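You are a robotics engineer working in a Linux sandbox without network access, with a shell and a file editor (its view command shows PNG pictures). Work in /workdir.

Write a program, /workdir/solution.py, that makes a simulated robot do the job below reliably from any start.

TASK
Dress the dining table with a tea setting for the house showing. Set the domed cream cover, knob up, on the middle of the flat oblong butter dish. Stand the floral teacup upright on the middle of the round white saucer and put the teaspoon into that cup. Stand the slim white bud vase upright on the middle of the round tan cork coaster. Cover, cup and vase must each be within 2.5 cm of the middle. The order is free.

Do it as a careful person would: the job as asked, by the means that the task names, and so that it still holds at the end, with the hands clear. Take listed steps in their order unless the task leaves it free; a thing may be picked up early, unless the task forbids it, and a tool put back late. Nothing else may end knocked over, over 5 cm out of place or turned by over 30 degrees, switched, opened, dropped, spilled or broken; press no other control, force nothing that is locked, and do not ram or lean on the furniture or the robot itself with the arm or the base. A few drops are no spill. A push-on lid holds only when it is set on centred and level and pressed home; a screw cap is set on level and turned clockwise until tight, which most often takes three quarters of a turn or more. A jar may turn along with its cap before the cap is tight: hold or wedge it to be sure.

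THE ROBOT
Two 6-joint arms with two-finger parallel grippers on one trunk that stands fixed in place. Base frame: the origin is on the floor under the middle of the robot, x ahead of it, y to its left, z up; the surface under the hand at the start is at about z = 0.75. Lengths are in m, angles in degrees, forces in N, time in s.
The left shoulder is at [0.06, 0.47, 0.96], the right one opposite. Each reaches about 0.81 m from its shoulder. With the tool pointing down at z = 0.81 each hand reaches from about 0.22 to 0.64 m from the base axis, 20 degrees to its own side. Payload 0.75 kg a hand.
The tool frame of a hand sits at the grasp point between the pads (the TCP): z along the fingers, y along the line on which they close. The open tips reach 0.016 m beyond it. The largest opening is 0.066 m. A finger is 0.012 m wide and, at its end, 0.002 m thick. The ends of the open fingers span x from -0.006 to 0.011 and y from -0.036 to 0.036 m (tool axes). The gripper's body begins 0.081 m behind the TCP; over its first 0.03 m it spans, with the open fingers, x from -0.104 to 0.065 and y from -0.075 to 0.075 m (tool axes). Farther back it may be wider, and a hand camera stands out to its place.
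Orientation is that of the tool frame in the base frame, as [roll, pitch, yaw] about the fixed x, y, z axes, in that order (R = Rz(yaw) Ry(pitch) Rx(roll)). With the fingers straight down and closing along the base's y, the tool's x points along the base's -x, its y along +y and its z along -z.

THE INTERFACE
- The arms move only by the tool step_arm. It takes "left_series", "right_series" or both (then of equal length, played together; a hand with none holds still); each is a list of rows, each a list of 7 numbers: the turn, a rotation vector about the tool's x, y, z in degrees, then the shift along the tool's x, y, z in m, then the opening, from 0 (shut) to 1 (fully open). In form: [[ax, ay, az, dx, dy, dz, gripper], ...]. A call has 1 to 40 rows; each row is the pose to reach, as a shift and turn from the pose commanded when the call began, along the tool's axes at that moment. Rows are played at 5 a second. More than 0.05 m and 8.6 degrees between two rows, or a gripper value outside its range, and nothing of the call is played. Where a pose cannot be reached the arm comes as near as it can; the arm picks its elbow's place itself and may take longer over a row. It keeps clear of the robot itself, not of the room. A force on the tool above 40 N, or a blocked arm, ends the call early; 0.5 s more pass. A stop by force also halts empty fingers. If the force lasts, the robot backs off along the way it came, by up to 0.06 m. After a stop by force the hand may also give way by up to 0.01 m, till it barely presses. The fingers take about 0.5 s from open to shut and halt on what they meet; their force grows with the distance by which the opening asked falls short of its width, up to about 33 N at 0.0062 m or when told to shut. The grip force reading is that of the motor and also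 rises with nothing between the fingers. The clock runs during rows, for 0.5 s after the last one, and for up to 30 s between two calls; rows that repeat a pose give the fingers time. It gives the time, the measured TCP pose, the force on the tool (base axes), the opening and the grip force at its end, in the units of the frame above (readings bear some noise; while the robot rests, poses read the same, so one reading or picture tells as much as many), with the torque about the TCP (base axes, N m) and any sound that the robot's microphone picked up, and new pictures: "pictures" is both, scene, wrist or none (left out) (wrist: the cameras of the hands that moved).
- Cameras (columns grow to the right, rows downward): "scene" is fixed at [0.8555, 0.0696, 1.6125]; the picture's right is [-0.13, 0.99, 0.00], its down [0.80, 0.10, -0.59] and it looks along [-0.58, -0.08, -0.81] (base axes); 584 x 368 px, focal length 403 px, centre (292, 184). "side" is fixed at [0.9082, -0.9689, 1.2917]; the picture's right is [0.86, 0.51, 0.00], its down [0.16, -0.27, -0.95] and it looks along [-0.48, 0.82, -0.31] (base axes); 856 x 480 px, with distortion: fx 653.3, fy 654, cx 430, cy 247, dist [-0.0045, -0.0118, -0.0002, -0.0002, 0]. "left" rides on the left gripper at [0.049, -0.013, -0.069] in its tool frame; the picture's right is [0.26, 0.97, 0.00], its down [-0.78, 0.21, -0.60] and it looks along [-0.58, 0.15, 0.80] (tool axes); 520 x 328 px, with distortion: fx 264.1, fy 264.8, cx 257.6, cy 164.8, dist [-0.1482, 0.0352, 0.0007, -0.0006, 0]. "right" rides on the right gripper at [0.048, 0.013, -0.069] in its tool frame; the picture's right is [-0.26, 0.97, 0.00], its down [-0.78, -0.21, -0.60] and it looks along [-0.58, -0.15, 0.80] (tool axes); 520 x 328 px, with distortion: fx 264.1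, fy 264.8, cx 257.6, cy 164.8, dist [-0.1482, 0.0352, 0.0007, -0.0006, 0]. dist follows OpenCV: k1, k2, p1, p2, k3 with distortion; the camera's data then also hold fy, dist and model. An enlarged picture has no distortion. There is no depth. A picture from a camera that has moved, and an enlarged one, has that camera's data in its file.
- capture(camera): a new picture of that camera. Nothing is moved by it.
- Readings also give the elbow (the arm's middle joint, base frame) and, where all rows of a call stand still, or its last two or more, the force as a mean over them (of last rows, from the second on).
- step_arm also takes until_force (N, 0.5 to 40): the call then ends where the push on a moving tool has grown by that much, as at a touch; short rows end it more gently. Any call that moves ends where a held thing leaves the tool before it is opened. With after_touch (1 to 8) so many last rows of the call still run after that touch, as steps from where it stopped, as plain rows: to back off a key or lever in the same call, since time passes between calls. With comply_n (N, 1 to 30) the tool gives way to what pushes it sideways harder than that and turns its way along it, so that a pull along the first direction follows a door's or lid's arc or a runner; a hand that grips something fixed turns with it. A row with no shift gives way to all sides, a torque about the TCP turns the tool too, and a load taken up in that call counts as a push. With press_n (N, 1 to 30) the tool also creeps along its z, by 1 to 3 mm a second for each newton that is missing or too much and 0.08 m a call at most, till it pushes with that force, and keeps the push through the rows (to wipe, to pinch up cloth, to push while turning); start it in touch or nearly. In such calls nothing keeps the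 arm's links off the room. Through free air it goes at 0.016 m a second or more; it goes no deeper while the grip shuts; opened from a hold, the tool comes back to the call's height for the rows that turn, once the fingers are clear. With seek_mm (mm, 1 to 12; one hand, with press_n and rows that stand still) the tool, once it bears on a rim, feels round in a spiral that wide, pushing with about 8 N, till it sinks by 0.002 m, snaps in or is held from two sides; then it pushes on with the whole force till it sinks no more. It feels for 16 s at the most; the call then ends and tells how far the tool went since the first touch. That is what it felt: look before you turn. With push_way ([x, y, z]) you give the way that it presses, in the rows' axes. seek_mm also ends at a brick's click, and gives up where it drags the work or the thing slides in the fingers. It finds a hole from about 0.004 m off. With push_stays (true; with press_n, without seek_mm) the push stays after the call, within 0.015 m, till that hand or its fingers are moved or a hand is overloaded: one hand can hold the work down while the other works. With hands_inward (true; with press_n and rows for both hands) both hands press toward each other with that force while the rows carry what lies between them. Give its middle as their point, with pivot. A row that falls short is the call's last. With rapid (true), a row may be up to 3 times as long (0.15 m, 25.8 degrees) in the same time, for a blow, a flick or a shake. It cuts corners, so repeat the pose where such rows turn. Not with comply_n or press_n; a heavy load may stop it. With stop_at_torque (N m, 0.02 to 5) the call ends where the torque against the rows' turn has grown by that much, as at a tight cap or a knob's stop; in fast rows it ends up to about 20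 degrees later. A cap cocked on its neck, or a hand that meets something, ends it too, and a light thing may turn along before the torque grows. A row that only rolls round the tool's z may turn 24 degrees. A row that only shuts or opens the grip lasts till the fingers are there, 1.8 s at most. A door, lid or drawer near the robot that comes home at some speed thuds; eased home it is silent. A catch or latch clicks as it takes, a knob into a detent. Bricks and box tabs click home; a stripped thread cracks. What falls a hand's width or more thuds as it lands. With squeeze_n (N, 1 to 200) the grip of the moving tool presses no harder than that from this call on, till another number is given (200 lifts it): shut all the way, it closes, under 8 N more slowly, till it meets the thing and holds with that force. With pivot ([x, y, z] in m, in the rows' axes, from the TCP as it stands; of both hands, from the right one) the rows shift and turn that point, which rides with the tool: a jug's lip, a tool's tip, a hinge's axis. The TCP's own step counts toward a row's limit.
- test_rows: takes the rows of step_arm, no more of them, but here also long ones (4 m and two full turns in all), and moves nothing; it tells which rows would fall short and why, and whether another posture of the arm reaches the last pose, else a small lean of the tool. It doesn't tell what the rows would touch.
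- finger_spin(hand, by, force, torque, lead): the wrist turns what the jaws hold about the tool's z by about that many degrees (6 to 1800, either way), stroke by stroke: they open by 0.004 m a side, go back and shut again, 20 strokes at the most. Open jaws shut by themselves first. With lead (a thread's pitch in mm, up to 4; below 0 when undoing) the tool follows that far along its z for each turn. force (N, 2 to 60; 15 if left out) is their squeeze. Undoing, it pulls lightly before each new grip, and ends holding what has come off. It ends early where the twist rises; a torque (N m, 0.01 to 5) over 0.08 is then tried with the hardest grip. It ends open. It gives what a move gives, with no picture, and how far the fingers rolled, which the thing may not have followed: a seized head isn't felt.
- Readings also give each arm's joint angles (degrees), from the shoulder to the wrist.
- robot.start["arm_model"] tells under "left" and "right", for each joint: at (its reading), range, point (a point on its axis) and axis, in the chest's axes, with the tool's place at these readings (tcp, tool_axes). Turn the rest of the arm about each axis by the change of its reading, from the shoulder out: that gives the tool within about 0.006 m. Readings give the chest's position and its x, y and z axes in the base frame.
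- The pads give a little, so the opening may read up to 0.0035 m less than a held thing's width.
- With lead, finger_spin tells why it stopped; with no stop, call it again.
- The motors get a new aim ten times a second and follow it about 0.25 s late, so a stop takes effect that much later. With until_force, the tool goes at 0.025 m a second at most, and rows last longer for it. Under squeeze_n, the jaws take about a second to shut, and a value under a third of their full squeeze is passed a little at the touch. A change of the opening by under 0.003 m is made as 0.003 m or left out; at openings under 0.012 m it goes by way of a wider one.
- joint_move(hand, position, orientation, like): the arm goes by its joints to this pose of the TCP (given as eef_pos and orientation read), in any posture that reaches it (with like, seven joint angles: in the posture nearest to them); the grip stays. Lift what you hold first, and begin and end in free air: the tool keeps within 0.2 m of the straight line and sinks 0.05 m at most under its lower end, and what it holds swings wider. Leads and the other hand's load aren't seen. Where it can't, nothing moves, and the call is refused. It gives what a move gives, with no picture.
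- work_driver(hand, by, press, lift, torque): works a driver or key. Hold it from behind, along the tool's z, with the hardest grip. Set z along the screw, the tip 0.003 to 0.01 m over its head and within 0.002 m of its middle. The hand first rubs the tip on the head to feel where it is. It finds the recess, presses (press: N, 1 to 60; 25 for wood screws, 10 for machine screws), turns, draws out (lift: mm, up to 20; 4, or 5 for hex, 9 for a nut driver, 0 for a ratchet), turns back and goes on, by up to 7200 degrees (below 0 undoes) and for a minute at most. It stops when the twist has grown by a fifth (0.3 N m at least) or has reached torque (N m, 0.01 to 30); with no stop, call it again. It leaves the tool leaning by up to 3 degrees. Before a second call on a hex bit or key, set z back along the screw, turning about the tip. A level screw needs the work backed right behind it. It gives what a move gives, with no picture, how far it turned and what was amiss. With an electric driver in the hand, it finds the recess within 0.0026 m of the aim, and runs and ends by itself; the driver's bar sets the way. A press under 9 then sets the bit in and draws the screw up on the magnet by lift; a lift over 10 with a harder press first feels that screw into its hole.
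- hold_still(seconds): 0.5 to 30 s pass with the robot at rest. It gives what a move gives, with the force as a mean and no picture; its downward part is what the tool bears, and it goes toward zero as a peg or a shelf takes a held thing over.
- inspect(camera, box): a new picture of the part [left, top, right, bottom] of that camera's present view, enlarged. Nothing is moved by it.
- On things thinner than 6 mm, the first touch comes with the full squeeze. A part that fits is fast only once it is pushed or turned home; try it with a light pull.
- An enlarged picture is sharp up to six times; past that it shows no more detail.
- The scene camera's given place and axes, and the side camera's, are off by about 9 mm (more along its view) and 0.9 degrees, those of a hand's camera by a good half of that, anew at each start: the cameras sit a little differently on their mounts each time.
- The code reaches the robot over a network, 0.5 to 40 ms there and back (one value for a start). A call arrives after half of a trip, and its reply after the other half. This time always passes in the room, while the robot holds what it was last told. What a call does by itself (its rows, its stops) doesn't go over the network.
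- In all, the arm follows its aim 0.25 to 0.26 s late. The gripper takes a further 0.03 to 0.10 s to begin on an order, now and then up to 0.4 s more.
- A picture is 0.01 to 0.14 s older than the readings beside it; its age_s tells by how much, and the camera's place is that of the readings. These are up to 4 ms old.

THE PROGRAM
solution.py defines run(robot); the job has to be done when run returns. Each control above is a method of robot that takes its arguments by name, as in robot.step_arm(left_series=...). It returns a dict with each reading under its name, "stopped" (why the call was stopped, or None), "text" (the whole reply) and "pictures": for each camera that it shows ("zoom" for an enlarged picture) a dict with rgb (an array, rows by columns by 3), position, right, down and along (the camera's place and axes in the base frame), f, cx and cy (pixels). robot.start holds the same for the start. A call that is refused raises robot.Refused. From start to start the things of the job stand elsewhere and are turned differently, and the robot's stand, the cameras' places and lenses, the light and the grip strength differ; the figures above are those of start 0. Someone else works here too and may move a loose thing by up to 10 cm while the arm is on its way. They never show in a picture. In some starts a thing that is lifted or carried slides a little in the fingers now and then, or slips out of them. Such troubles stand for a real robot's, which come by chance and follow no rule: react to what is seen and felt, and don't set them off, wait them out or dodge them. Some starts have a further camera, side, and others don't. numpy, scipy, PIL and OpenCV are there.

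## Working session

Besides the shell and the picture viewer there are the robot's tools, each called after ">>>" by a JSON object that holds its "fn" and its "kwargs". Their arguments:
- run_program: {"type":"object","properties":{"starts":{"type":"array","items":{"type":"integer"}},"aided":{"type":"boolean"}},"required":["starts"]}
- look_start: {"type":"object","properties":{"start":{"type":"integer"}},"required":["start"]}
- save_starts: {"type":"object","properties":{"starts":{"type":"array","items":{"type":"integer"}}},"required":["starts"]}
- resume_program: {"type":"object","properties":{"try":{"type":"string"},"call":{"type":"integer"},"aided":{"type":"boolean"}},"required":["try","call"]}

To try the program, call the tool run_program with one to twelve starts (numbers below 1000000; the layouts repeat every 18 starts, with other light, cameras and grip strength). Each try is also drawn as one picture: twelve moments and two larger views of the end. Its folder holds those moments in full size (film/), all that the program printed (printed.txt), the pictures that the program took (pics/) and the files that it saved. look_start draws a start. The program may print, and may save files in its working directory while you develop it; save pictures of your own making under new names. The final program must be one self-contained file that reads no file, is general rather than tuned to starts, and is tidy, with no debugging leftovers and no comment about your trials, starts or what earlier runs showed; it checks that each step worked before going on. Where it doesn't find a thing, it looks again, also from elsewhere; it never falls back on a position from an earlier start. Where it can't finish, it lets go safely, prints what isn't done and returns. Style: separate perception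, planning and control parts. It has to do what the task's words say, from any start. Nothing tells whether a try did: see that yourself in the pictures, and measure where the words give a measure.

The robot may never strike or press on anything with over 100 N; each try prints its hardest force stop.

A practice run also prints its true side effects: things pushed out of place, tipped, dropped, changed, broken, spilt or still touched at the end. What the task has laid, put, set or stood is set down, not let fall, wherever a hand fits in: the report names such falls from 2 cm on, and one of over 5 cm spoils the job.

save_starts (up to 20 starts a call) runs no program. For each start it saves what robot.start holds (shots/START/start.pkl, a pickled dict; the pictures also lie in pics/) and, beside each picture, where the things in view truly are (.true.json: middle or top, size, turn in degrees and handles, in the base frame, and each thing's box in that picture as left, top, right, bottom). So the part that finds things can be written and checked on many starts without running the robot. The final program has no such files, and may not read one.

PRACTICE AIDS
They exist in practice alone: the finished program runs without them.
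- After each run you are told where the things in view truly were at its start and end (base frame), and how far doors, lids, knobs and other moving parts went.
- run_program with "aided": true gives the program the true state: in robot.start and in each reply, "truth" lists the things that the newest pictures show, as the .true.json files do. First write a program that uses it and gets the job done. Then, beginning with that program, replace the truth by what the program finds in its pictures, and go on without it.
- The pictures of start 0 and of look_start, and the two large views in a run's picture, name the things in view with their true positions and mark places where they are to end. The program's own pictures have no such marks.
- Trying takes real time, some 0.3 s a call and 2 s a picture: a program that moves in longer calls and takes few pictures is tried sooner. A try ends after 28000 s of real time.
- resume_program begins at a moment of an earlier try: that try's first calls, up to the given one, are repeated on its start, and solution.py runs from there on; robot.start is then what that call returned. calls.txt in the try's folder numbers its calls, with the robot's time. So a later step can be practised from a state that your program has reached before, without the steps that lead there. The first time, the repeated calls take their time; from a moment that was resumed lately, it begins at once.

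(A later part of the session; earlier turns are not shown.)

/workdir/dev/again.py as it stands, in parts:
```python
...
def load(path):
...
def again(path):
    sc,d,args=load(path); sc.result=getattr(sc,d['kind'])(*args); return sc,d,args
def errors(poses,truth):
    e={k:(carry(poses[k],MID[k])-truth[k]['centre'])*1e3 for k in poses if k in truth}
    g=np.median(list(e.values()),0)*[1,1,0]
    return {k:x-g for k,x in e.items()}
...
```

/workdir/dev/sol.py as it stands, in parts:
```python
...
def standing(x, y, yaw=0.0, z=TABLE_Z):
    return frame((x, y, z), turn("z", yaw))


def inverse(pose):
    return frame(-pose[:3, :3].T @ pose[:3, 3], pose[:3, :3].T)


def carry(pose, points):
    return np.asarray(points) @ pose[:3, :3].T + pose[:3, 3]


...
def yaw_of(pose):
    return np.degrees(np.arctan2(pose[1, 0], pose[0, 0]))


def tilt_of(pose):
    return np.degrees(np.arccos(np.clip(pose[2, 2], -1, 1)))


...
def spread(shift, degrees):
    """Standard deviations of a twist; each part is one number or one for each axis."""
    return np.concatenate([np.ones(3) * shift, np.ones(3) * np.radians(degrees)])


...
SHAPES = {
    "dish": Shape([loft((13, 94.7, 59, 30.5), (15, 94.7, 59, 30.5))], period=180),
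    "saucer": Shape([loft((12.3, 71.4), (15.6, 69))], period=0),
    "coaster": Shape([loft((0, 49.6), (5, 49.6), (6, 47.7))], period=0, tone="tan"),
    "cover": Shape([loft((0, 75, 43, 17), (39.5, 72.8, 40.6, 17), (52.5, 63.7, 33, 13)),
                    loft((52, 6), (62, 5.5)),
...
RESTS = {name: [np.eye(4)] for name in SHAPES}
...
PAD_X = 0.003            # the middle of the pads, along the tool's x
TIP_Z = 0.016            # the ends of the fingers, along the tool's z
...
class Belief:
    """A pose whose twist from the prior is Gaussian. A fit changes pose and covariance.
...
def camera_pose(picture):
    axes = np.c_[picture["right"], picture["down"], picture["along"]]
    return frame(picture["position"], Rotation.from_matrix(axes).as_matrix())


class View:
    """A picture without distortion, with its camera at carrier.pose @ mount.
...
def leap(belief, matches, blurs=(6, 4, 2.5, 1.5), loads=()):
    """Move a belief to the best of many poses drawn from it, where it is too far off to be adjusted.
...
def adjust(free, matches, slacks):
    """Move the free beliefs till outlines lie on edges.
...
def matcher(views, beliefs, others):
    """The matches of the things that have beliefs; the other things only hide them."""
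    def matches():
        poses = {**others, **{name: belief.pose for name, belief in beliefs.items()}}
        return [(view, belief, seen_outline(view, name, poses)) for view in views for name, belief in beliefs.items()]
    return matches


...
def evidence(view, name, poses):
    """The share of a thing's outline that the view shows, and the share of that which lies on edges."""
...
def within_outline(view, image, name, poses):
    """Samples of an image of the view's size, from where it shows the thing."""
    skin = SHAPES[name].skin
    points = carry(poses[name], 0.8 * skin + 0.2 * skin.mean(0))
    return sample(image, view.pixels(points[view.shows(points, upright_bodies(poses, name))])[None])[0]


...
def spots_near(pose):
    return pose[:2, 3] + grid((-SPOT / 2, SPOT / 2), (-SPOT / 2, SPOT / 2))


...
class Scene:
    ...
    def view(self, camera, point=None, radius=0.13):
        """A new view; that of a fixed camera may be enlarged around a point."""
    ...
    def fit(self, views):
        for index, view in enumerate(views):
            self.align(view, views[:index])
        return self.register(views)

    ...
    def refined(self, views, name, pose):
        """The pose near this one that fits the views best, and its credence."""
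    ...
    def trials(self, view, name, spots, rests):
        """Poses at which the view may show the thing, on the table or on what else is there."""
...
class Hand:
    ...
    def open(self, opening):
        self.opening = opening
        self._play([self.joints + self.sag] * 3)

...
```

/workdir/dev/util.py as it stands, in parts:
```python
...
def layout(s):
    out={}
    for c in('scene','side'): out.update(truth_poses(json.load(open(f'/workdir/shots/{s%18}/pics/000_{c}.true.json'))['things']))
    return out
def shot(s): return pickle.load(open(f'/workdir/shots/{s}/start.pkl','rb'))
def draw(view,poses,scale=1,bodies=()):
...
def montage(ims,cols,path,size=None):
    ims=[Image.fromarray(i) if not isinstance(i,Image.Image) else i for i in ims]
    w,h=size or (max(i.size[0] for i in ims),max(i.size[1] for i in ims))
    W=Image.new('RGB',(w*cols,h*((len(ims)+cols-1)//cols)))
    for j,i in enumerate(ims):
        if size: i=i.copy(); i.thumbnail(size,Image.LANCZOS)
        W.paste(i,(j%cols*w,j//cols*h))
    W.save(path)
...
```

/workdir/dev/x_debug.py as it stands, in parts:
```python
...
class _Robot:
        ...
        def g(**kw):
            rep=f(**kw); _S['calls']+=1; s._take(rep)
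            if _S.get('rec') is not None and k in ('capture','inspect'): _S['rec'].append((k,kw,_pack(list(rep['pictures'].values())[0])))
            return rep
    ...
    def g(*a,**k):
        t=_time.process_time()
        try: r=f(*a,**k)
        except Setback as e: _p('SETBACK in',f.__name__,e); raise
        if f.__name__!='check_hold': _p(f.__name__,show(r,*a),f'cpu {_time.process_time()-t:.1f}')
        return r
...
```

View /workdir/runs/018_start50/film.png

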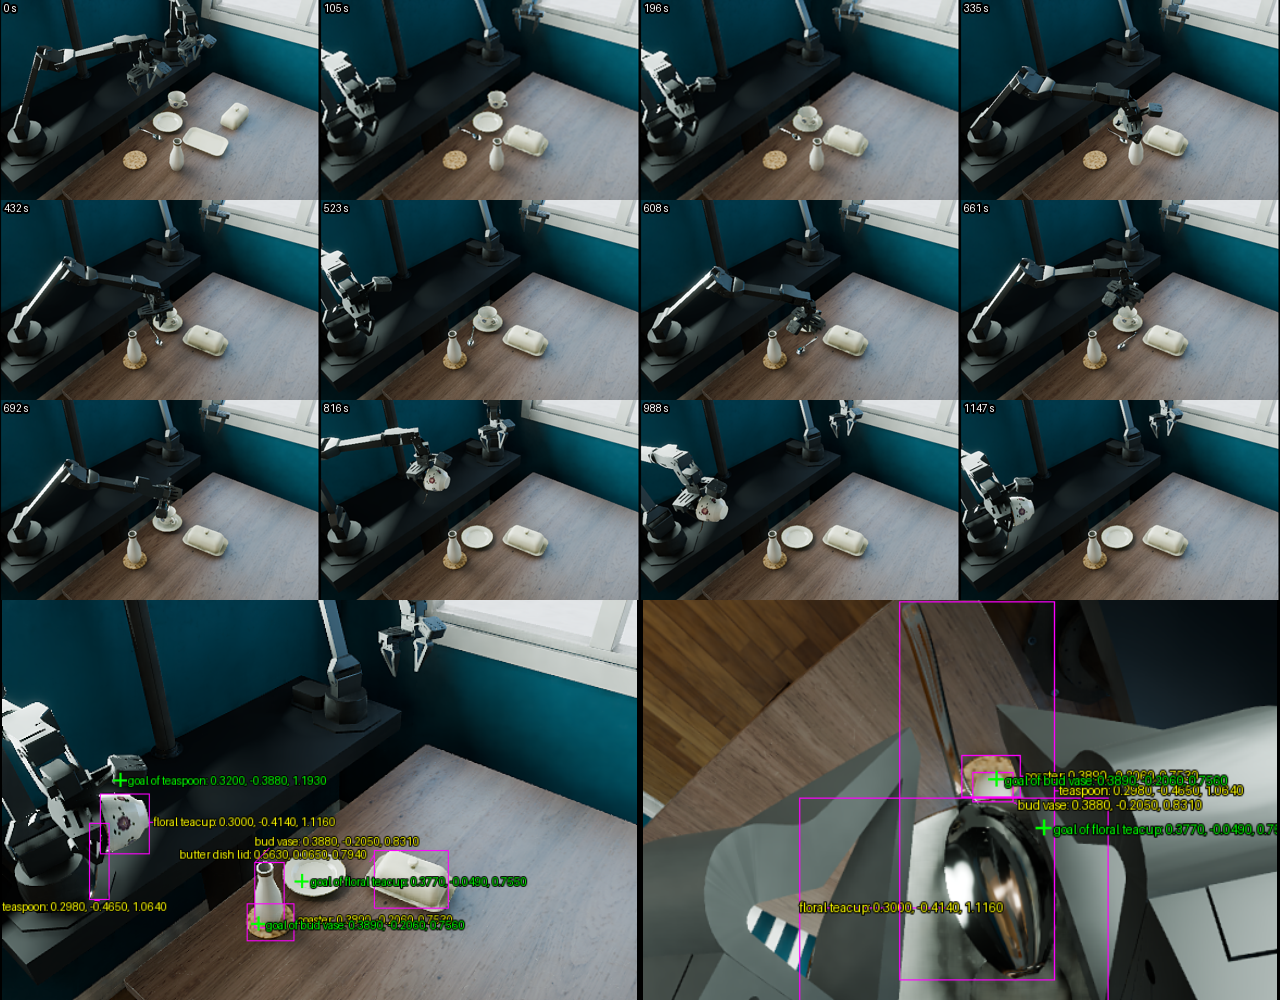

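```bash
cd /workdir && sed -n '376,440p' runs/018_start50/log.txt | grep -v "corr\|reach miss" | cut -c1-200
```

```text
[331 639s] find spoon spots 4 -> [432. -25. 750.] 0.82 cpu 11.2
[331 639s] LOOK 64 dis:96/97/94/97 sau:97/98/96/95 coa:94/78/94/86 cov:91/92/79/72 cup:74/85/73/87 vas:86/88/79/86 spo:81/58/74/62
[331 639s]     err [8.5 5.9 0. ] spo[ 1.  -0.7  0.2]t18
[331 639s] plan spoon right goal [338. 101. 809.] tilt 55 q [51. 24. 49. 64. 59. 81.] cpu 0.1
[334 661s] LOOK 65 dis:97/- sau:96/92 coa:93/95 cov:91/- cup:68/91 vas:87/89 spo:78/84
[334 661s]     err [ 8.6  6.2 -0. ] spo[0.5 0.  0.2]t18
[337 665s] LOOK 66 dis:97/99 sau:93/99 coa:89/81 cov:89/- cup:-/86 vas:86/- spo:77/83
[337 665s]     err [ 8.8  5.3 -0. ] spo[0.5 1.5 0.2]t18
[344 674s] LOOK 67 dis:96/- sau:-/90 coa:90/- cov:86/- cup:-/- vas:86/- spo:80/75
[344 674s]     err [ 8.8  5.3 -0. ] spo[0.4 1.1 0.2]t18
[346 679s] shut width 6.4 z 765.3 tips -0.8 sag [ 0.   0.6  0.   0.1  0.2 -0.1] cpu 0.0
[346 679s] pick_up ok cpu 2.6
[347 681s] MOVED spoon [0.424, -0.031, 0.757] -> [0.424, -0.032, 0.775] yaw -86.0 -85.0 tilt 18
[349 681s] LOOK 68 dis:96/99 sau:-/96 coa:91/- cov:86/- cup:-/- vas:86/- spo:72/92
[349 681s]     err [ 8.8  5.2 -0. ] sau[-1.9  0.2 -3.2]t3 cup[ 3.2 -0.9 -2.9]t3 spo[ 0.   1.7 -2.3]t18
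[349 681s] safest_path heights 2 4 5 6 6 8 9 9 9 9 9 9 9 9 9 9 cpu 0.7
[350 688s] MOVED cup [0.36, 0.059, 0.791] -> [0.354, 0.059, 0.788] yaw -13.0 -17.0 tilt 0
[352 688s] find cup spots 4 -> [412.  23. 764.] 0.37 cpu 0.7
[352 688s] LOOK 69 dis:-/- sau:86/- coa:-/- cov:99/- vas:98/- spo:-/94
[352 688s]     err [ 8.6  5.2 -0. ] spo[-0.5  0.3 -0.7]t52
[352 688s] SETBACK in bring the table has changed on the way with the spoon
[353 692s] shut width 6.4 z 913.6 tips 153.3 sag [0.  0.8 0.  0.5 0.2 0. ] cpu 0.0
[355 692s] LOOK 70 dis:97/- sau:87/- coa:92/- cov:89/- vas:88/- spo:-/94
[355 692s]     err [ 8.6  5.1 -0. ] spo[-0.8 -1.8 -0.8]t52
[355 692s] SETBACK in bring there is no way to carry the spoon
[356 694s] shut width 6.4 z 913.5 tips 153.2 sag [0.  0.8 0.  0.5 0.2 0. ] cpu 0.0
[358 694s] LOOK 71 dis:97/- sau:87/- coa:93/- cov:89/- vas:88/- spo:-/95
[358 694s]     err [ 8.6  5.1 -0. ] spo[-0.8 -1.4 -1.9]t52
[358 694s] SETBACK in bring there is no way to carry the spoon
[359 697s] shut width 6.4 z 913.5 tips 153.3 sag [0.  0.8 0.  0.5 0.2 0. ] cpu 0.0
[361 697s] LOOK 72 dis:97/- sau:88/- coa:93/- cov:89/- vas:88/- spo:-/94
[361 697s]     err [ 8.6  5.1 -0. ] spo[-1.3 -2.5 -2.1]t52
[361 697s] SETBACK in bring there is no way to carry the spoon
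[362 699s] shut width 6.4 z 913.8 tips 153.5 sag [0.  0.8 0.  0.5 0.2 0. ] cpu 0.0
[362 699s] safest_path heights 7 6 5 3 3 3 3 3 3 2 2 2 2 2 2 2 2 2 cpu 0.7
[363 706s] MOVED cup [0.354, 0.059, 0.788] -> [0.431, -0.07, 0.797] yaw -17.0 -19.0 tilt 54
[363 706s] MOVED saucer [0.349, 0.059, 0.759] -> [0.379, -0.043, 0.759] yaw -1.0 5.0 tilt 0
[364 708s] MOVED cup [0.431, -0.07, 0.797] -> [0.448, -0.054, 0.79] yaw -19.0 13.0 tilt 73
[364 708s] MOVED saucer [0.379, -0.043, 0.759] -> [0.386, -0.044, 0.774] yaw 5.0 7.0 tilt 24
[364 708s] put_back ok cpu 0.7
[365 710s] MOVED cup [0.448, -0.054, 0.79] -> [0.443, -0.055, 0.796] yaw 13.0 15.0 tilt 69
[365 710s] MOVED saucer [0.386, -0.044, 0.774] -> [0.378, -0.049, 0.767] yaw 7.0 13.0 tilt 12
[365 710s] open width 25.0 z 774.4 cpu 0.0
[365 710s] deliver ok cpu 5.3
[366 714s] MOVED cup [0.443, -0.055, 0.796] -> [0.443, -0.093, 0.968] yaw 15.0 15.0 tilt 69
[366 714s] MOVED saucer [0.378, -0.049, 0.767] -> [0.377, -0.049, 0.759] yaw 13.0 13.0 tilt 0
[367 722s] MOVED cup [0.443, -0.093, 0.968] -> [0.293, -0.415, 1.125] yaw 15.0 167.0 tilt 86
[370 722s] find dish spots 4 -> [571.  71. 750.] 0.72 cpu 0.9
[370 722s] find saucer spots 4 -> [385. -43. 750.] 0.98 cpu 0.4
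[370 722s] find cover spots 4 -> [572.  70. 757.] 0.73 cpu 1.0
[374 722s] find spoon spots 4 -> [470.  77. 769.] 0.49 cpu 5.2
```

```bash
cd /workdir && export OMP_NUM_THREADS=1 && grep -n "LOOK" runs/018_start50/log.txt | sed -n '36,48p' | cut -c1-110; cat > /tmp/q.py <<'E'
import sys; sys.path.insert(0,'/workdir/dev')
from again import *
for n in range(36,52):
    p=glob.glob(f'/workdir/runs/018_start50/state{n}.pkl')[0]; sc,d,args=load(p)
    if args and args[1]=='spoon' and not args[0].held and 'spoon' in sc.poses:
        h=args[0]; g=inverse(sc.poses['spoon'])@h.pose
        print(n,'tips in spoon frame',carry(g,(PAD_X,0,TIP_Z))*1e3,'axes',(g[:3,1]*10).round(),(g[:3,2]*10).round(),'spoon',sc.poses['spoon'][:3,3]*1e3,round(yaw_of(sc.poses['spoon'])),d['truth']['spoon']['centre'],d['truth']['spoon']['yaw'],d['truth']['spoon'].get('tilt'))
E
python3 /tmp/q.py; python3 - <<'E'
import cv2,numpy as np
ims=[cv2.imread(f'/workdir/runs/018_start50/look{n}.jpg')[:,:1200] for n in (40,68,69)]
cv2.imwrite('/tmp/m.png',np.vstack(ims))
E
```

```text
205:[181 351s] LOOK 36 dis:-/95 sau:99/- coa:91/- cov:-/95 cup:-/- spo:74/68 vas:94/91
211:[187 359s] LOOK 37 dis:97/97/95 sau:97/98/96 coa:95/79/95 cov:91/92/80 cup:71/85/70 spo:69/83/55 vas:87/89
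221:[191 374s] LOOK 38 dis:97/98 sau:97/93 coa:93/95 cov:91/- cup:72/91 spo:68/75 vas:87/91
226:[196 384s] LOOK 39 dis:97/- sau:97/- coa:95/79 cov:88/- cup:-/87 spo:64/73 vas:86/-
230:[199 392s] LOOK 40 dis:96/- sau:-/- coa:95/- cov:88/- cup:-/- spo:76/71 vas:87/-
240:[209 410s] LOOK 41 dis:97/97/96 sau:98/98/96 coa:95/80/93 cov:91/93/78 cup:71/86/74 spo:81/55/76 vas:87/88
249:[212 426s] LOOK 42 dis:97/- sau:97/92 coa:96/- cov:91/95 cup:73/79 spo:78/81 vas:87/-
253:[216 432s] LOOK 43 dis:97/- sau:97/97 coa:95/- cov:87/- cup:63/69 spo:75/86 vas:87/-
257:[221 438s] LOOK 44 dis:97/- sau:96/90 coa:95/- cov:89/- cup:79/- spo:71/80 vas:88/-
267:[232 455s] LOOK 45 dis:97/97/96 sau:98/98/96 coa:96/78/95 cov:91/93/80 cup:72/85/71 spo:57/16/71 vas:87/91
273:[236 468s] LOOK 46 dis:96/98 sau:98/93 coa:95/96 cov:91/95 cup:67/- spo:74/70 vas:87/-
278:[241 480s] LOOK 47 dis:97/97/96 sau:98/98/96 coa:95/80/93 cov:91/94/80 cup:72/85/70 spo:71/59/71 vas:88/90
287:[244 496s] LOOK 48 dis:97/97 sau:97/97 coa:95/- cov:91/93 cup:72/80 spo:70/85 vas:87/-
38 tips in spoon frame [  0.4   2.5 184.6] axes [-0. 10. -0.] [  0.  -0. -10.] spoon [376.4 -32.7 750.4] -11 [0.367, -0.039, 0.757] -10.0 13
39 tips in spoon frame [ 4.7  0.5 57.7] axes [ 0. 10. -0.] [  0.  -0. -10.] spoon [377.7 -31.  750.4] -12 [0.367, -0.039, 0.757] -10.0 13
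40 tips in spoon frame [ 5.2 -0.6  8.8] axes [ 0. 10. -0.] [  0.  -0. -10.] spoon [375.2 -30.1 750.4] -14 [0.367, -0.039, 0.757] -10.0 13
42 tips in spoon frame [  0.3   1.2 185.4] axes [ -0. -10.  -0.] [  0.   0. -10.] spoon [373.2 -38.7 750.4] -30 [0.365, -0.044, 0.757] -31.0 13
43 tips in spoon frame [ 4.6 -0.4 57.2] axes [  0. -10.   0.] [ -0.  -0. -10.] spoon [373.  -37.4 750.4] -29 [0.365, -0.044, 0.757] -31.0 13
44 tips in spoon frame [4.8 0.1 8.2] axes [  0. -10.   0.] [  0.  -0. -10.] spoon [373.5 -37.9 750.4] -29 [0.365, -0.044, 0.757] -31.0 13
46 tips in spoon frame [ -8.1   1.5 189. ] axes [-0. 10.  0.] [ -2.   0. -10.] spoon [382.9 -51.7 750.4] -36 [0.359, -0.05, 0.757] -44.0 13
48 tips in spoon frame [  0.3   0.4 185.1] axes [  0. -10.  -0.] [  0.   0. -10.] spoon [366.6 -43.7 750.4] -42 [0.359, -0.05, 0.757] -44.0 13
49 tips in spoon frame [ 3.8 -0.3 56.1] axes [  0. -10.   0.] [  0.  -0. -10.] spoon [367.2 -43.5 750.4] -41 [0.359, -0.05, 0.757] -44.0 13
50 tips in spoon frame [ 5.3  0.  10.2] axes [  0. -10.   0.] [  0.  -0. -10.] spoon [366.4 -42.4 750.4] -41 [0.359, -0.05, 0.757] -44.0 13
```

View /tmp/m.png

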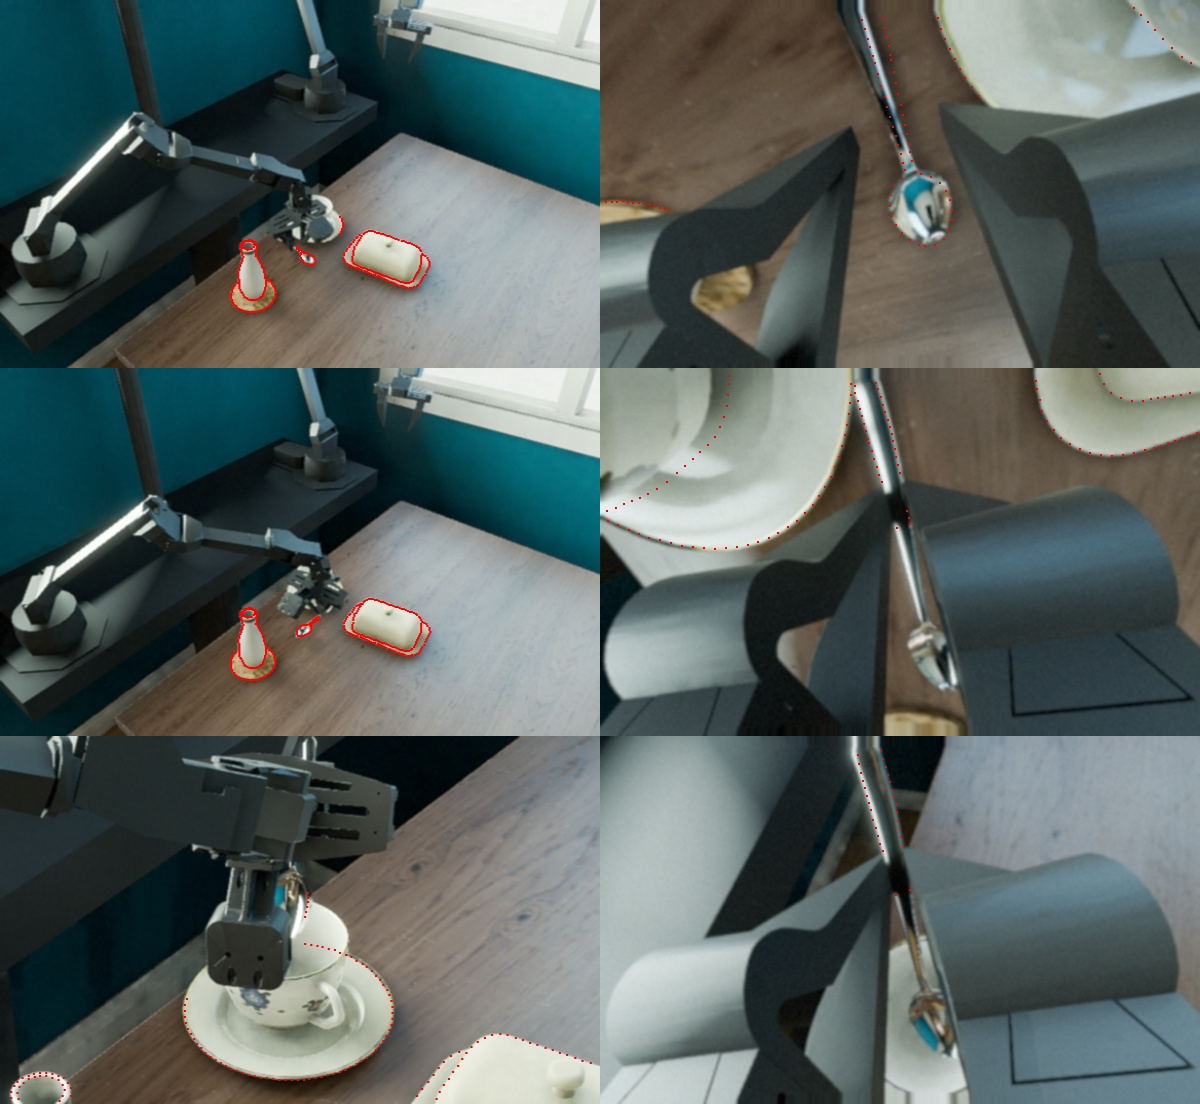

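```bash
cd /workdir && export OMP_NUM_THREADS=1 && cat > /tmp/q.py <<'E'
import sys; sys.path.insert(0,'/workdir/dev')
from again import *
last=None
for n in range(20,70):
    d=pickle.load(open(f'/workdir/runs/018_start50/state{n}.pkl','rb')); t=d['truth']; row=[(t[k]['centre'],t[k].get('yaw'),t[k].get('tilt')) for k in ('cup','saucer')]
    if row!=last: print(n,row)
    last=row
sc,d,args=load('/workdir/runs/018_start50/state69.pkl')
print({k:v for k,v in errors(sc.poses,d['truth']).items() if k in('cup','saucer')},yaw_of(sc.poses['cup']),tilt_of(sc.poses['cup']))
views=[sc.view('scene',args[2]),sc.view('right')]; P=sc.fit(views)
print([evidence(v,'cup',P) for v in views],errors(P,d['truth'])['cup'])
T=sc.poses['cup']
for pose in sc.trials(views[0],'cup',spots_near(T),RESTS['cup']):
    p,c=sc.refined(views,'cup',pose); print(pose[:3,3]*1e3,p[:3,3]*1e3,round(yaw_of(p)),c,[evidence(v,'cup',{**P,'cup':p}) for v in views])
montage([draw(v,P) for v in views],2,'/tmp/m.png',(600,368))
E
python3 /tmp/q.py | sed 's/np.float64//g' | cut -c1-220
```

```text
20 [([0.362, 0.058, 0.788], -14.0, 0), ([0.351, 0.06, 0.759], 0.0, 0)]
68 [([0.36, 0.059, 0.791], -13.0, 3), ([0.35, 0.06, 0.761], 0.0, 3)]
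69 [([0.354, 0.059, 0.788], -17.0, 0), ([0.349, 0.059, 0.759], -1.0, 0)]
{'saucer': array([-0.5,  1.6, -1.2]), 'cup': array([ 9.6, -0.5,  0.1])} -16.77934794033084 1.0047984057155523
[((0.7733333333333333), 0.3801640996935229), (0.0, 0.0)] [ 9.2 -1.   0. ]
[426.5   3.4 762.3] [411.8  17.9 761.4] -147 0.36015536623475825 [(1.0, 0.36015536623475825), (0.0, 0.0)]
[428.2   7.2 765. ] [412.   22.8 763.7] -176 0.3713433513818504 [(1.0, 0.3713433513818504), (0.0, 0.0)]
[370.2 155.6 753.7] [369.7 139.  763.1] -123 0.0 [((0.8933333333333333), 0.19215177338380632), ((0.32), 0.11933950487017093)]
[430.3   8.4 763.6] [414.1  17.7 761.9] 88 0.29913103556136417 [(1.0, 0.29913103556136417), (0.0, 0.0)]
```

View /tmp/m.png

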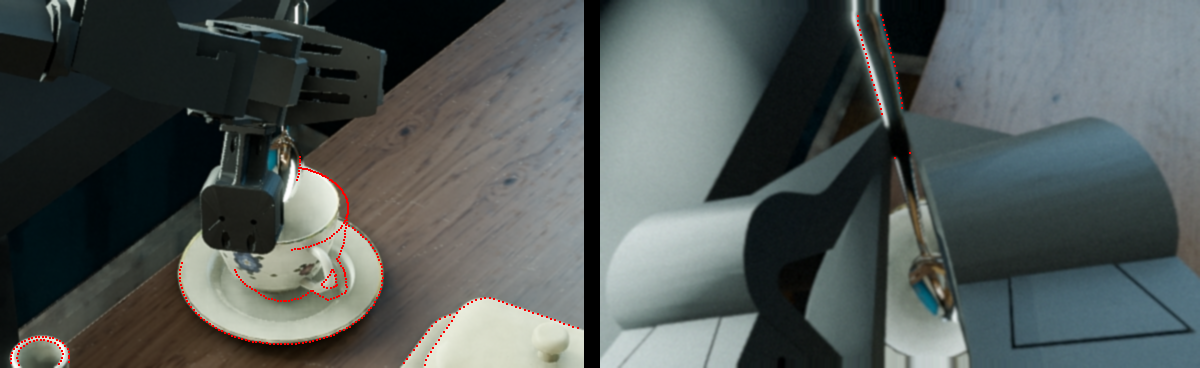

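```bash
cd /workdir && grep "SETBACK\|plan \|aside\|find\|MOVED" runs/018_start48/log.txt | cut -c1-150 | awk 'NR<=44'; grep -c find runs/018_start48/log.txt
```

```text
[5 11s] find dish spots 45 -> [569. 138. 750.] 0.91 cpu 1.7
[5 11s] find saucer spots 45 -> [383. 176. 750.] 0.94 cpu 0.3
[5 11s] find coaster spots 45 -> [ 327. -530.  750.] 0.63 cpu 0.3
[5 11s] find cover spots 45 -> [530. 324. 750.] 0.91 cpu 2.2
[5 11s] find vase spots 45 -> [551. -19. 750.] 0.91 cpu 0.4
[6 11s] find cup spots 45 -> [313. 420. 750.] 0.91 cpu 2.5
[6 11s] find coaster spots 4 -> [ 260. -566.  750.] 0.52 cpu 0.6
[6 11s] find coaster spots 45 -> [617. 540. 750.] 0.26 cpu 1.7
[7 11s] find coaster spots 4 -> [332. -10. 750.] 0.37 cpu 0.4
[8 11s] find coaster spots 4 -> [364.  34. 750.] 0.36 cpu 0.4
[9 11s] find coaster spots 4 -> [ 305. -429.  750.] 0.31 cpu 0.4
[10 11s] find coaster spots 4 -> [264. 293. 750.] 0.31 cpu 0.4
[11 11s] find coaster spots 4 -> [572. -62. 750.] 0.19 cpu 0.4
[12 11s] find coaster spots 4 -> [567. 172. 750.] 0.00 cpu 0.3
[13 11s] find coaster spots 4 -> [ 465. -424.  750.] 0.34 cpu 0.4
[14 11s] find coaster spots 4 -> [527. 340. 750.] 0.37 cpu 0.3
[15 11s] find spoon spots 45 -> [322.  41. 750.] 0.79 cpu 25.5
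[15 11s] plan cover left goal [572. 121. 756.] tilt 30 q [-29.  30.  52. -25.  46.  52.] cpu 0.0
[30 74s] MOVED cover [0.541, 0.31, 0.787] -> [0.537, 0.312, 0.804] yaw 90.0 90.0 tilt 1
[31 76s] MOVED cover [0.537, 0.312, 0.804] -> [0.542, 0.31, 0.812] yaw 90.0 90.0 tilt 1
[54 104s] find coaster spots 45 -> [603. 541. 750.] 0.45 cpu 1.6
[55 104s] find coaster spots 4 -> [ 330. -161.  750.] 0.28 cpu 0.4
[56 104s] find coaster spots 4 -> [364.  31. 750.] 0.36 cpu 0.4
[57 104s] find coaster spots 4 -> [ 305. -435.  750.] 0.35 cpu 0.3
[58 104s] find coaster spots 4 -> [264. 294. 750.] 0.31 cpu 0.4
[59 104s] find coaster spots 4 -> [573. -65. 750.] 0.19 cpu 0.4
[60 104s] find coaster spots 4 -> [572. 157. 750.] 0.00 cpu 0.3
[61 104s] find coaster spots 4 -> [ 465. -432.  750.] 0.32 cpu 0.3
[62 104s] find coaster spots 4 -> [561. 263. 750.] 0.32 cpu 0.3
[62 104s] plan cup left goal [379. 159. 755.] tilt 10 q [-34.  49.  85. -12.  53.   4.] cpu 0.1
[66 119s] MOVED cup [0.331, 0.404, 0.783] -> [0.356, 0.353, 0.783] yaw 0.0 2.0 tilt 0
[68 119s] find cup spots 4 -> [430. 309. 750.] 0.00 cpu 0.8
[68 119s] SETBACK in pick_up the table has changed on the way to the cup
[74 127s] find coaster spots 45 -> [353. -70. 750.] 0.00 cpu 1.7
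[75 127s] find coaster spots 4 -> [287.   2. 750.] 0.28 cpu 0.3
[76 127s] find coaster spots 4 -> [365.  31. 750.] 0.35 cpu 0.3
[77 127s] find coaster spots 4 -> [ 305. -433.  750.] 0.35 cpu 0.3
[78 127s] find coaster spots 4 -> [395. 283. 750.] 0.31 cpu 0.3
[79 127s] find coaster spots 4 -> [573. -64. 750.] 0.20 cpu 0.3
[80 127s] find coaster spots 4 -> [574. 161. 750.] 0.00 cpu 0.2
[81 127s] find coaster spots 4 -> [ 465. -432.  750.] 0.33 cpu 0.3
[82 127s] find coaster spots 4 -> [561. 263. 750.] 0.34 cpu 0.3
[83 127s] find cup spots 4 -> [336. 354. 750.] 0.86 cpu 3.2
[83 127s] plan cup left goal [379. 159. 755.] tilt 10 q [-52.  41.  70.   9.  66. -41.] cpu 0.1
155
```

```bash
cd /workdir && export OMP_NUM_THREADS=1 && grep "SETBACK\|plan \|aside\|LOOK.*/.*/.* " runs/018_start48/log.txt | grep -v "LOOK [0-9]* [a-z]*:[-0-9]*/[-0-9]* " | cut -c1-140 | tail -22; cat > /tmp/q.py <<'E'
import sys; sys.path.insert(0,'/workdir/dev')
from again import *
sc,d,args=again('/workdir/runs/018_start48/state09.pkl')
P={**sc.fitted,'coaster':standing(0.353,-0.070)}
print([evidence(v,'coaster',P) for v in sc.views],[np.median(within_outline(v,v.image,'coaster',P),0) for v in sc.views[:3]])
print([np.median(within_outline(v,v.image,'dish',P),0) for v in sc.views[:3]])
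montage([draw(v,P) for v in sc.views[:2]],2,'/tmp/m.png',(600,368))
E
python3 /tmp/q.py | sed 's/np.float64//g' | cut -c1-320
```

```text
[62 104s] LOOK 9 dis:97/98/92/96 sau:98/98/98/94 vas:92/90/86/89 cup:92/94/75/87 spo:72/83/89/78 cov:94/83/84/89
[62 104s] plan cup left goal [379. 159. 755.] tilt 10 q [-34.  49.  85. -12.  53.   4.] cpu 0.1
[68 119s] SETBACK in pick_up the table has changed on the way to the cup
[83 127s] LOOK 12 dis:97/97/92/97 sau:98/98/98/95 vas:92/87/85/89 spo:73/77/87/81 cov:94/83/82/89 cup:90/93/76/84
[83 127s] plan cup left goal [379. 159. 755.] tilt 10 q [-52.  41.  70.   9.  66. -41.] cpu 0.1
[126 186s] LOOK 20 dis:96/97/92/97 sau:98/98/98/95 vas:92/89/85/89 spo:70/83/89/83 cov:93/80/80/88 cup:82/79/79/81
[126 186s] plan spoon left goal [390. 197. 809.] tilt 45 q [-53.  36.  68.  34.  89.  41.] cpu 0.1
[194 269s] LOOK 28 dis:96/97/93/97 sau:98/97/98/94 vas:91/90/84/89 cov:93/83/80/88 cup:79/79/77/81
[209 354s] LOOK 29 dis:96/98/-/97 sau:98/92/95/95 vas:91/91/89/89 cov:93/75/-/88 cup:79/78/78/80 spo:41/81/84/84
[209 354s] aside cover left goal [525. 325. 750.] tilt 30 q [ -8.  50.  91. -41.  36.  82.] cpu 0.3
[254 426s] LOOK 37 dis:98/96/99/98 sau:98/97/97/94 vas:90/87/77/84 cup:80/80/72/76 spo:49/48/55/88 cov:98/98/95/93
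[254 426s] plan cover left goal [572. 121. 756.] tilt 30 q [-33.  34.  59.  -4.  34.   6.] cpu 0.0
[300 488s] LOOK 45 dis:96/97/98/97 sau:98/98/97/95 vas:92/86/85/89 cup:79/79/73/81 spo:56/60/59/87 cov:93/84/87/87
[315 510s] LOOK 46 dis:96/98/-/97 sau:98/93/95/94 vas:91/93/90/89 cup:79/75/79/80 spo:43/75/82/86 cov:94/77/-/87
[315 510s] aside cover left goal [525. 325. 750.] tilt 30 q [ -6.  43.  77. -36.  57. 103.] cpu 0.3
[381 582s] LOOK 54 dis:98/97/99/97 sau:98/98/97/95 vas:91/88/76/83 cup:79/81/71/75 cov:98/98/92/89
[381 582s] plan cover left goal [572. 121. 756.] tilt 30 q [-28.  30.  52. -26.  46.  52.] cpu 0.0
[430 706s] LOOK 62 dis:97/97/94/97 sau:98/98/97/95 vas:91/90/84/88 cup:79/79/76/80 cov:94/77/83/85 spo:48/62/50/89
[445 762s] LOOK 63 dis:96/98/-/98 sau:98/92/96/94 vas:91/92/92/89 cup:79/79/81/80 cov:94/71/-/86 spo:48/59/82/86
[452 788s] LOOK 64 dis:97/97/86/97 sau:99/96/97/94 vas:90/86/74/89 cup:75/67/68/79 cov:93/81/85/86 spo:55/51/70/86 coa:-/90/93/95
[452 788s] plan vase right goal [353. -71. 756.] tilt 30 q [ 59.  59.  92. -26.  32.  50.] cpu 0.0
[492 860s] LOOK 72 dis:96/97/94 sau:98/97/96 cup:81/80/76 cov:94/80/89 spo:58/57/54 coa:89/83/85 vas:87/83/76
[(1.0, 0.9576459695202688), (1.0, 0.8646052994106819), (1.0, 0.9150360295590282), (1.0, 0.9433235293312586)] [array([218.7, 208.7, 188.7], dtype=float32), array([158.5, 144.9, 120.1], dtype=float32), array([190.6, 180.9, 158.6], dtype=float32)]
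[array([193.8, 199.5, 184.2], dtype=float32), array([146.2, 148.6, 133.5], dtype=float32), array([182.6, 188.7, 176.2], dtype=float32)]
```

View /tmp/m.png

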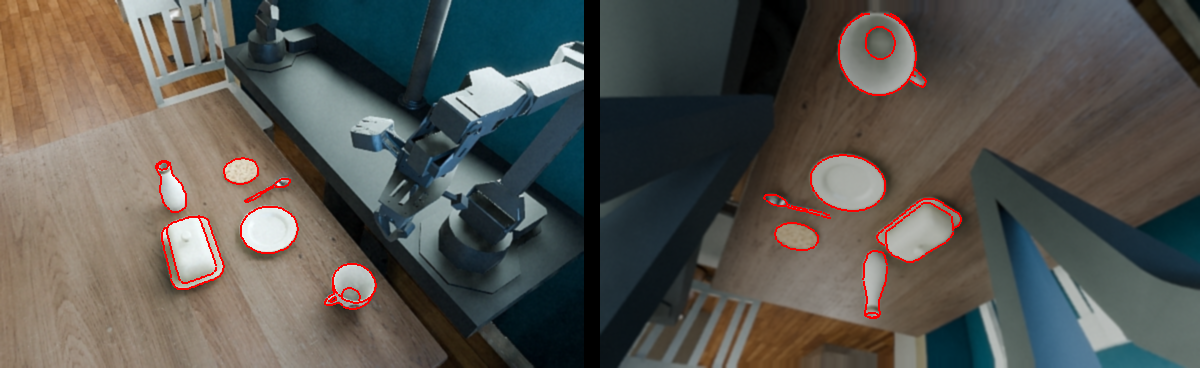

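```bash
cd /workdir && ls shots | wc -l && ls shots | sort -n | tr '\n' ' ' && cat dev/util.py | cut -c1-200; ls dev
```

```text
20
0 1 2 3 4 5 6 7 8 9 10 11 12 13 14 15 16 17 18 19 import sys,pickle,json,time; sys.path.insert(0,'/workdir/dev')
from sol import *
from PIL import Image
NAMES={'butter dish lid':'cover','floral teacup':'cup','teaspoon':'spoon','bud vase':'vase','coaster':'coaster','gold-rimmed saucer':'saucer','butter dish':'dish'}
def truth_poses(tr):
    out={}
    for o in tr:
        if 'centre' in o and o['name'] in NAMES:
            n=NAMES[o['name']]; T=standing(*o['centre'][:2],o['yaw'],o['foot_top_z'][0])
            if n=='cup': T=T@frame((-0.0143,0,0))
            out[n]=T
    return out
def layout(s):
    out={}
    for c in('scene','side'): out.update(truth_poses(json.load(open(f'/workdir/shots/{s%18}/pics/000_{c}.true.json'))['things']))
    return out
def shot(s): return pickle.load(open(f'/workdir/shots/{s}/start.pkl','rb'))
def draw(view,poses,scale=1,bodies=()):
    im=cv2.resize(np.clip(view.image,0,255).astype(np.uint8),None,fx=scale,fy=scale,interpolation=cv2.INTER_CUBIC)
    for solid,T in bodies:
        q=view.pixels(carry(T,solid.corners)); cv2.polylines(im,[cv2.convexHull(np.clip((q+0.5)*scale,-5000,5000).astype(np.int32))],True,(0,255,0))
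    for name in poses:
        o=seen_outline(view,name,poses,150)
        for p in view.pixels(carry(poses[name],o.points)):
            x,y=np.round((p+0.5)*scale-0.5).astype(int)
            if 0<=x<im.shape[1] and 0<=y<im.shape[0]: im[y:y+2,x:x+2]=(255,0,0)
    return im
def montage(ims,cols,path,size=None):
    ims=[Image.fromarray(i) if not isinstance(i,Image.Image) else i for i in ims]
    w,h=size or (max(i.size[0] for i in ims),max(i.size[1] for i in ims))
    W=Image.new('RGB',(w*cols,h*((len(ims)+cols-1)//cols)))
    for j,i in enumerate(ims):
        if size: i=i.copy(); i.thumbnail(size,Image.LANCZOS)
        W.paste(i,(j%cols*w,j//cols*h))
    W.save(path)
FIRM=spread(1e-5,1e-3); LOOSE_ON_TABLE=spread((0.02,0.02,1e-4),(0.01,0.01,20))
def fit(views,beliefs,slacks,others={},cams=()): adjust(list(beliefs.values())+list(cams),matcher(views,beliefs,others),slacks)
def load_look(path):
    d=pickle.load(open(path,'rb')); views=[]
    for v in d['views']:
        w=View.__new__(View); w.image=cv2.imdecode(v['image'],1).astype(np.float32); w.valid=cv2.imdecode(v['valid'],0)
        w.focal,w.centre,w.camera=v['focal'],v['centre'],v['camera']; w._directions,w._contrasts,w.screens,w.change={}, {}, [],None
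        w.carrier=Belief(v['tool'],spread(0.002,0.5)); w.mount=inverse(v['tool'])@v['pose']; w.width=v['width']
        if v['width'] is not None: w.screened(fingers(v['tool'],v['width']),0.001)
        views.append(w)
    return d['poses'],views,d['truth']
again.py
build.py
core.py
ed.py
errmodel.py
finger.pkl
fitfinger.py
fitshape.py
fitshape2.py
handerr.pkl
handerr.py
par0.pkl
par1.pkl
rect.py
replay.py
show.py
sol.py
t_carries.py
t_drops.py
t_held.py
t_looks.py
t_plan.py
t_ring.py
t_search.py
t_spoon.py
t_spoon2.py
t_survey.py
t_tone.py
util.py
x_collect.py
x_debug.py
x_drop.py
x_force.py
x_stop.py
```

>>> {"fn": "save_starts", "kwargs": {"starts": [100,101,102,103,104,105,106,107,108,109,110,111,112,113,114,115,116,117,118,119]}}

```text
shots/100: start.pkl, pics/000_scene.true.json, pics/000_right.true.json, pics/000_left.true.json, pics/000_side.true.json
shots/101: start.pkl, pics/000_scene.true.json, pics/000_right.true.json, pics/000_left.true.json, pics/000_side.true.json
shots/102: start.pkl, pics/000_scene.true.json, pics/000_right.true.json, pics/000_left.true.json, pics/000_side.true.json
shots/103: start.pkl, pics/000_scene.true.json, pics/000_right.true.json, pics/000_left.true.json, pics/000_side.true.json
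shots/104: start.pkl, pics/000_scene.true.json, pics/000_right.true.json, pics/000_left.true.json, pics/000_side.true.json
shots/105: start.pkl, pics/000_scene.true.json, pics/000_right.true.json, pics/000_left.true.json, pics/000_side.true.json
shots/106: start.pkl, pics/000_scene.true.json, pics/000_right.true.json, pics/000_left.true.json, pics/000_side.true.json
shots/107: start.pkl, pics/000_scene.true.json, pics/000_right.true.json, pics/000_left.true.json, pics/000_side.true.json
shots/108: start.pkl, pics/000_scene.true.json, pics/000_right.true.json, pics/000_left.true.json, pics/000_side.true.json
shots/109: start.pkl, pics/000_scene.true.json, pics/000_right.true.json, pics/000_left.true.json, pics/000_side.true.json
shots/110: start.pkl, pics/000_scene.true.json, pics/000_right.true.json, pics/000_left.true.json, pics/000_side.true.json
shots/111: start.pkl, pics/000_scene.true.json, pics/000_right.true.json, pics/000_left.true.json, pics/000_side.true.json
shots/112: start.pkl, pics/000_scene.true.json, pics/000_right.true.json, pics/000_left.true.json, pics/000_side.true.json
shots/113: start.pkl, pics/000_scene.true.json, pics/000_right.true.json, pics/000_left.true.json, pics/000_side.true.json
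shots/114: start.pkl, pics/000_scene.true.json, pics/000_right.true.json, pics/000_left.true.json, pics/000_side.true.json
shots/115: start.pkl, pics/000_scene.true.json, pics/000_right.true.json, pics/000_left.true.json, pics/000_side.true.json
shots/116: start.pkl, pics/000_scene.true.json, pics/000_right.true.json, pics/000_left.true.json, pics/000_side.true.json
shots/117: start.pkl, pics/000_scene.true.json, pics/000_right.true.json, pics/000_left.true.json, pics/000_side.true.json
shots/118: start.pkl, pics/000_scene.true.json, pics/000_right.true.json, pics/000_left.true.json, pics/000_side.true.json
shots/119: start.pkl, pics/000_scene.true.json, pics/000_right.true.json, pics/000_left.true.json, pics/000_side.true.json
```

>>> {"fn": "save_starts", "kwargs": {"starts": [120,121,122,123,124,125,126,127,128,129,130,131,132,133,134,135,136,137,138,139]}}

```text
shots/120: start.pkl, pics/000_scene.true.json, pics/000_right.true.json, pics/000_left.true.json, pics/000_side.true.json
shots/121: start.pkl, pics/000_scene.true.json, pics/000_right.true.json, pics/000_left.true.json, pics/000_side.true.json
shots/122: start.pkl, pics/000_scene.true.json, pics/000_right.true.json, pics/000_left.true.json, pics/000_side.true.json
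shots/123: start.pkl, pics/000_scene.true.json, pics/000_right.true.json, pics/000_left.true.json, pics/000_side.true.json
shots/124: start.pkl, pics/000_scene.true.json, pics/000_right.true.json, pics/000_left.true.json, pics/000_side.true.json
shots/125: start.pkl, pics/000_scene.true.json, pics/000_right.true.json, pics/000_left.true.json, pics/000_side.true.json
shots/126: start.pkl, pics/000_scene.true.json, pics/000_right.true.json, pics/000_left.true.json, pics/000_side.true.json
shots/127: start.pkl, pics/000_scene.true.json, pics/000_right.true.json, pics/000_left.true.json, pics/000_side.true.json
shots/128: start.pkl, pics/000_scene.true.json, pics/000_right.true.json, pics/000_left.true.json, pics/000_side.true.json
shots/129: start.pkl, pics/000_scene.true.json, pics/000_right.true.json, pics/000_left.true.json, pics/000_side.true.json
shots/130: start.pkl, pics/000_scene.true.json, pics/000_right.true.json, pics/000_left.true.json, pics/000_side.true.json
shots/131: start.pkl, pics/000_scene.true.json, pics/000_right.true.json, pics/000_left.true.json, pics/000_side.true.json
shots/132: start.pkl, pics/000_scene.true.json, pics/000_right.true.json, pics/000_left.true.json, pics/000_side.true.json
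shots/133: start.pkl, pics/000_scene.true.json, pics/000_right.true.json, pics/000_left.true.json, pics/000_side.true.json
shots/134: start.pkl, pics/000_scene.true.json, pics/000_right.true.json, pics/000_left.true.json, pics/000_side.true.json
shots/135: start.pkl, pics/000_scene.true.json, pics/000_right.true.json, pics/000_left.true.json, pics/000_side.true.json
shots/136: start.pkl, pics/000_scene.true.json, pics/000_right.true.json, pics/000_left.true.json, pics/000_side.true.json
shots/137: start.pkl, pics/000_scene.true.json, pics/000_right.true.json, pics/000_left.true.json, pics/000_side.true.json
shots/138: start.pkl, pics/000_scene.true.json, pics/000_right.true.json, pics/000_left.true.json, pics/000_side.true.json
shots/139: start.pkl, pics/000_scene.true.json, pics/000_right.true.json, pics/000_left.true.json, pics/000_side.true.json
```

```bash
cd /workdir && export OMP_NUM_THREADS=1 && cat dev/t_survey.py && cat > dev/t_tone.py <<'E'
from util import *
import os
np.set_printoptions(suppress=True,precision=2,linewidth=200)
R={}
for s in sorted(map(int,os.listdir('/workdir/shots'))):
    st=shot(s); P=layout(s)
    for cam,p in st['pictures'].items():
        if cam not in('scene','side'): continue
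        v=View(p,Belief(camera_pose(p),spread(0.012,1.0))); m=matcher([v],{n:Belief(x) for n,x in P.items()},P)
        leap(v.carrier,m); adjust([v.carrier],m,(3,2,2))
        for n in P:
            c=within_outline(v,v.image,n,P)
            if len(c)>20 and n!='spoon' and evidence(v,n,P)[1]>0.6:
                r,g,b=np.median(c,0); R[s,cam,n]=((r-b)/(r+10),r)
for n in SHAPES:
    x=np.array([v[0] for k,v in R.items() if k[2]==n])
    if len(x):
        rel=np.array([v[0]-R[k[0],k[1],'dish'][0] for k,v in R.items() if k[2]==n and (k[0],k[1],'dish') in R])
        print(n,len(x),np.percentile(x,(0,2,10,50,90,98,100)),'rel',np.percentile(rel,(0,2,10,50,90,98,100)))
print(sorted((round(float(v[0]),2),int(v[1]),k[0],k[1]) for k,v in R.items() if k[2]=='coaster')[:6])
E
python3 dev/t_tone.py
```

```text
from util import *
class Fake:
    def __init__(s,d): s.d=d; s.start=d['start']
    def capture(s,camera): return {'pictures':{camera:s.d.get(camera) or s.start['pictures'][camera]}}
    def inspect(s,camera,box): return {'pictures':{'zoom':s.d['zoom']}}
np.set_printoptions(suppress=True,precision=1,linewidth=200)
ims=[]
for s in map(int,sys.argv[1:]):
    d=pickle.load(open(f'../runs/005_start{s}/park.pkl','rb')); r=Fake(d); t=time.time()
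    hands={h:Hand(r,h) for h in HANDS}
    for h in HANDS: hands[h].joints=d['joints'][h]
    sc=Scene(r,hands); keep={}
    commit=sc.commit
    def c(views,poses): keep['v']=views; commit(views,poses)
    sc.commit=c; sc.survey(); tr=layout(s)
    print(s,f'{time.time()-t:.0f}s')
    for n in sc.poses: print('  ',n,(sc.poses[n][:3,3]-tr[n][:3,3])*1e3,f'{wrapped(yaw_of(sc.poses[n])-yaw_of(tr[n]),SHAPES[n].period or 1):.1f}',[tuple(np.round(evidence(v,n,sc.poses),2).tolist()) for v in keep['v']])
    for h in HANDS: print('  ',h,np.degrees(hands[h].errors[:6]),hands[h].errors[6:]*[1e3,1e3,1e3,57,57,57])
    ims+=[draw(v,sc.poses,1,[(so,v.carrier.pose@T) for so,T,_ in v.screens]) for v in keep['v'][:3]]
montage(ims,3,f'/tmp/a{sys.argv[1]}.png')
dish 119 [-0.1  -0.08 -0.04  0.01  0.07  0.09  0.21] rel [0. 0. 0. 0. 0. 0. 0.]
saucer 120 [-0.14 -0.09 -0.05 -0.01  0.04  0.07  0.18] rel [-0.13 -0.06 -0.04 -0.02 -0.    0.01  0.01]
coaster 120 [0.1  0.14 0.17 0.27 0.37 0.5  0.53] rel [0.14 0.15 0.18 0.24 0.34 0.45 0.46]
cover 120 [-0.11 -0.08 -0.04  0.01  0.08  0.11  0.2 ] rel [-0.11 -0.04 -0.02  0.    0.03  0.06  0.11]
vase 120 [-0.26 -0.18 -0.13 -0.04  0.08  0.14  0.16] rel [-0.28 -0.17 -0.12 -0.04  0.05  0.12  0.21]
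cup 120 [-0.18 -0.15 -0.09 -0.02  0.08  0.14  0.16] rel [-0.24 -0.12 -0.08 -0.02  0.04  0.09  0.13]
[(0.1, 202, 117, 'side'), (0.11, 211, 124, 'scene'), (0.14, 202, 117, 'scene'), (0.14, 209, 100, 'scene'), (0.15, 211, 119, 'scene'), (0.16, 180, 121, 'scene')]
```

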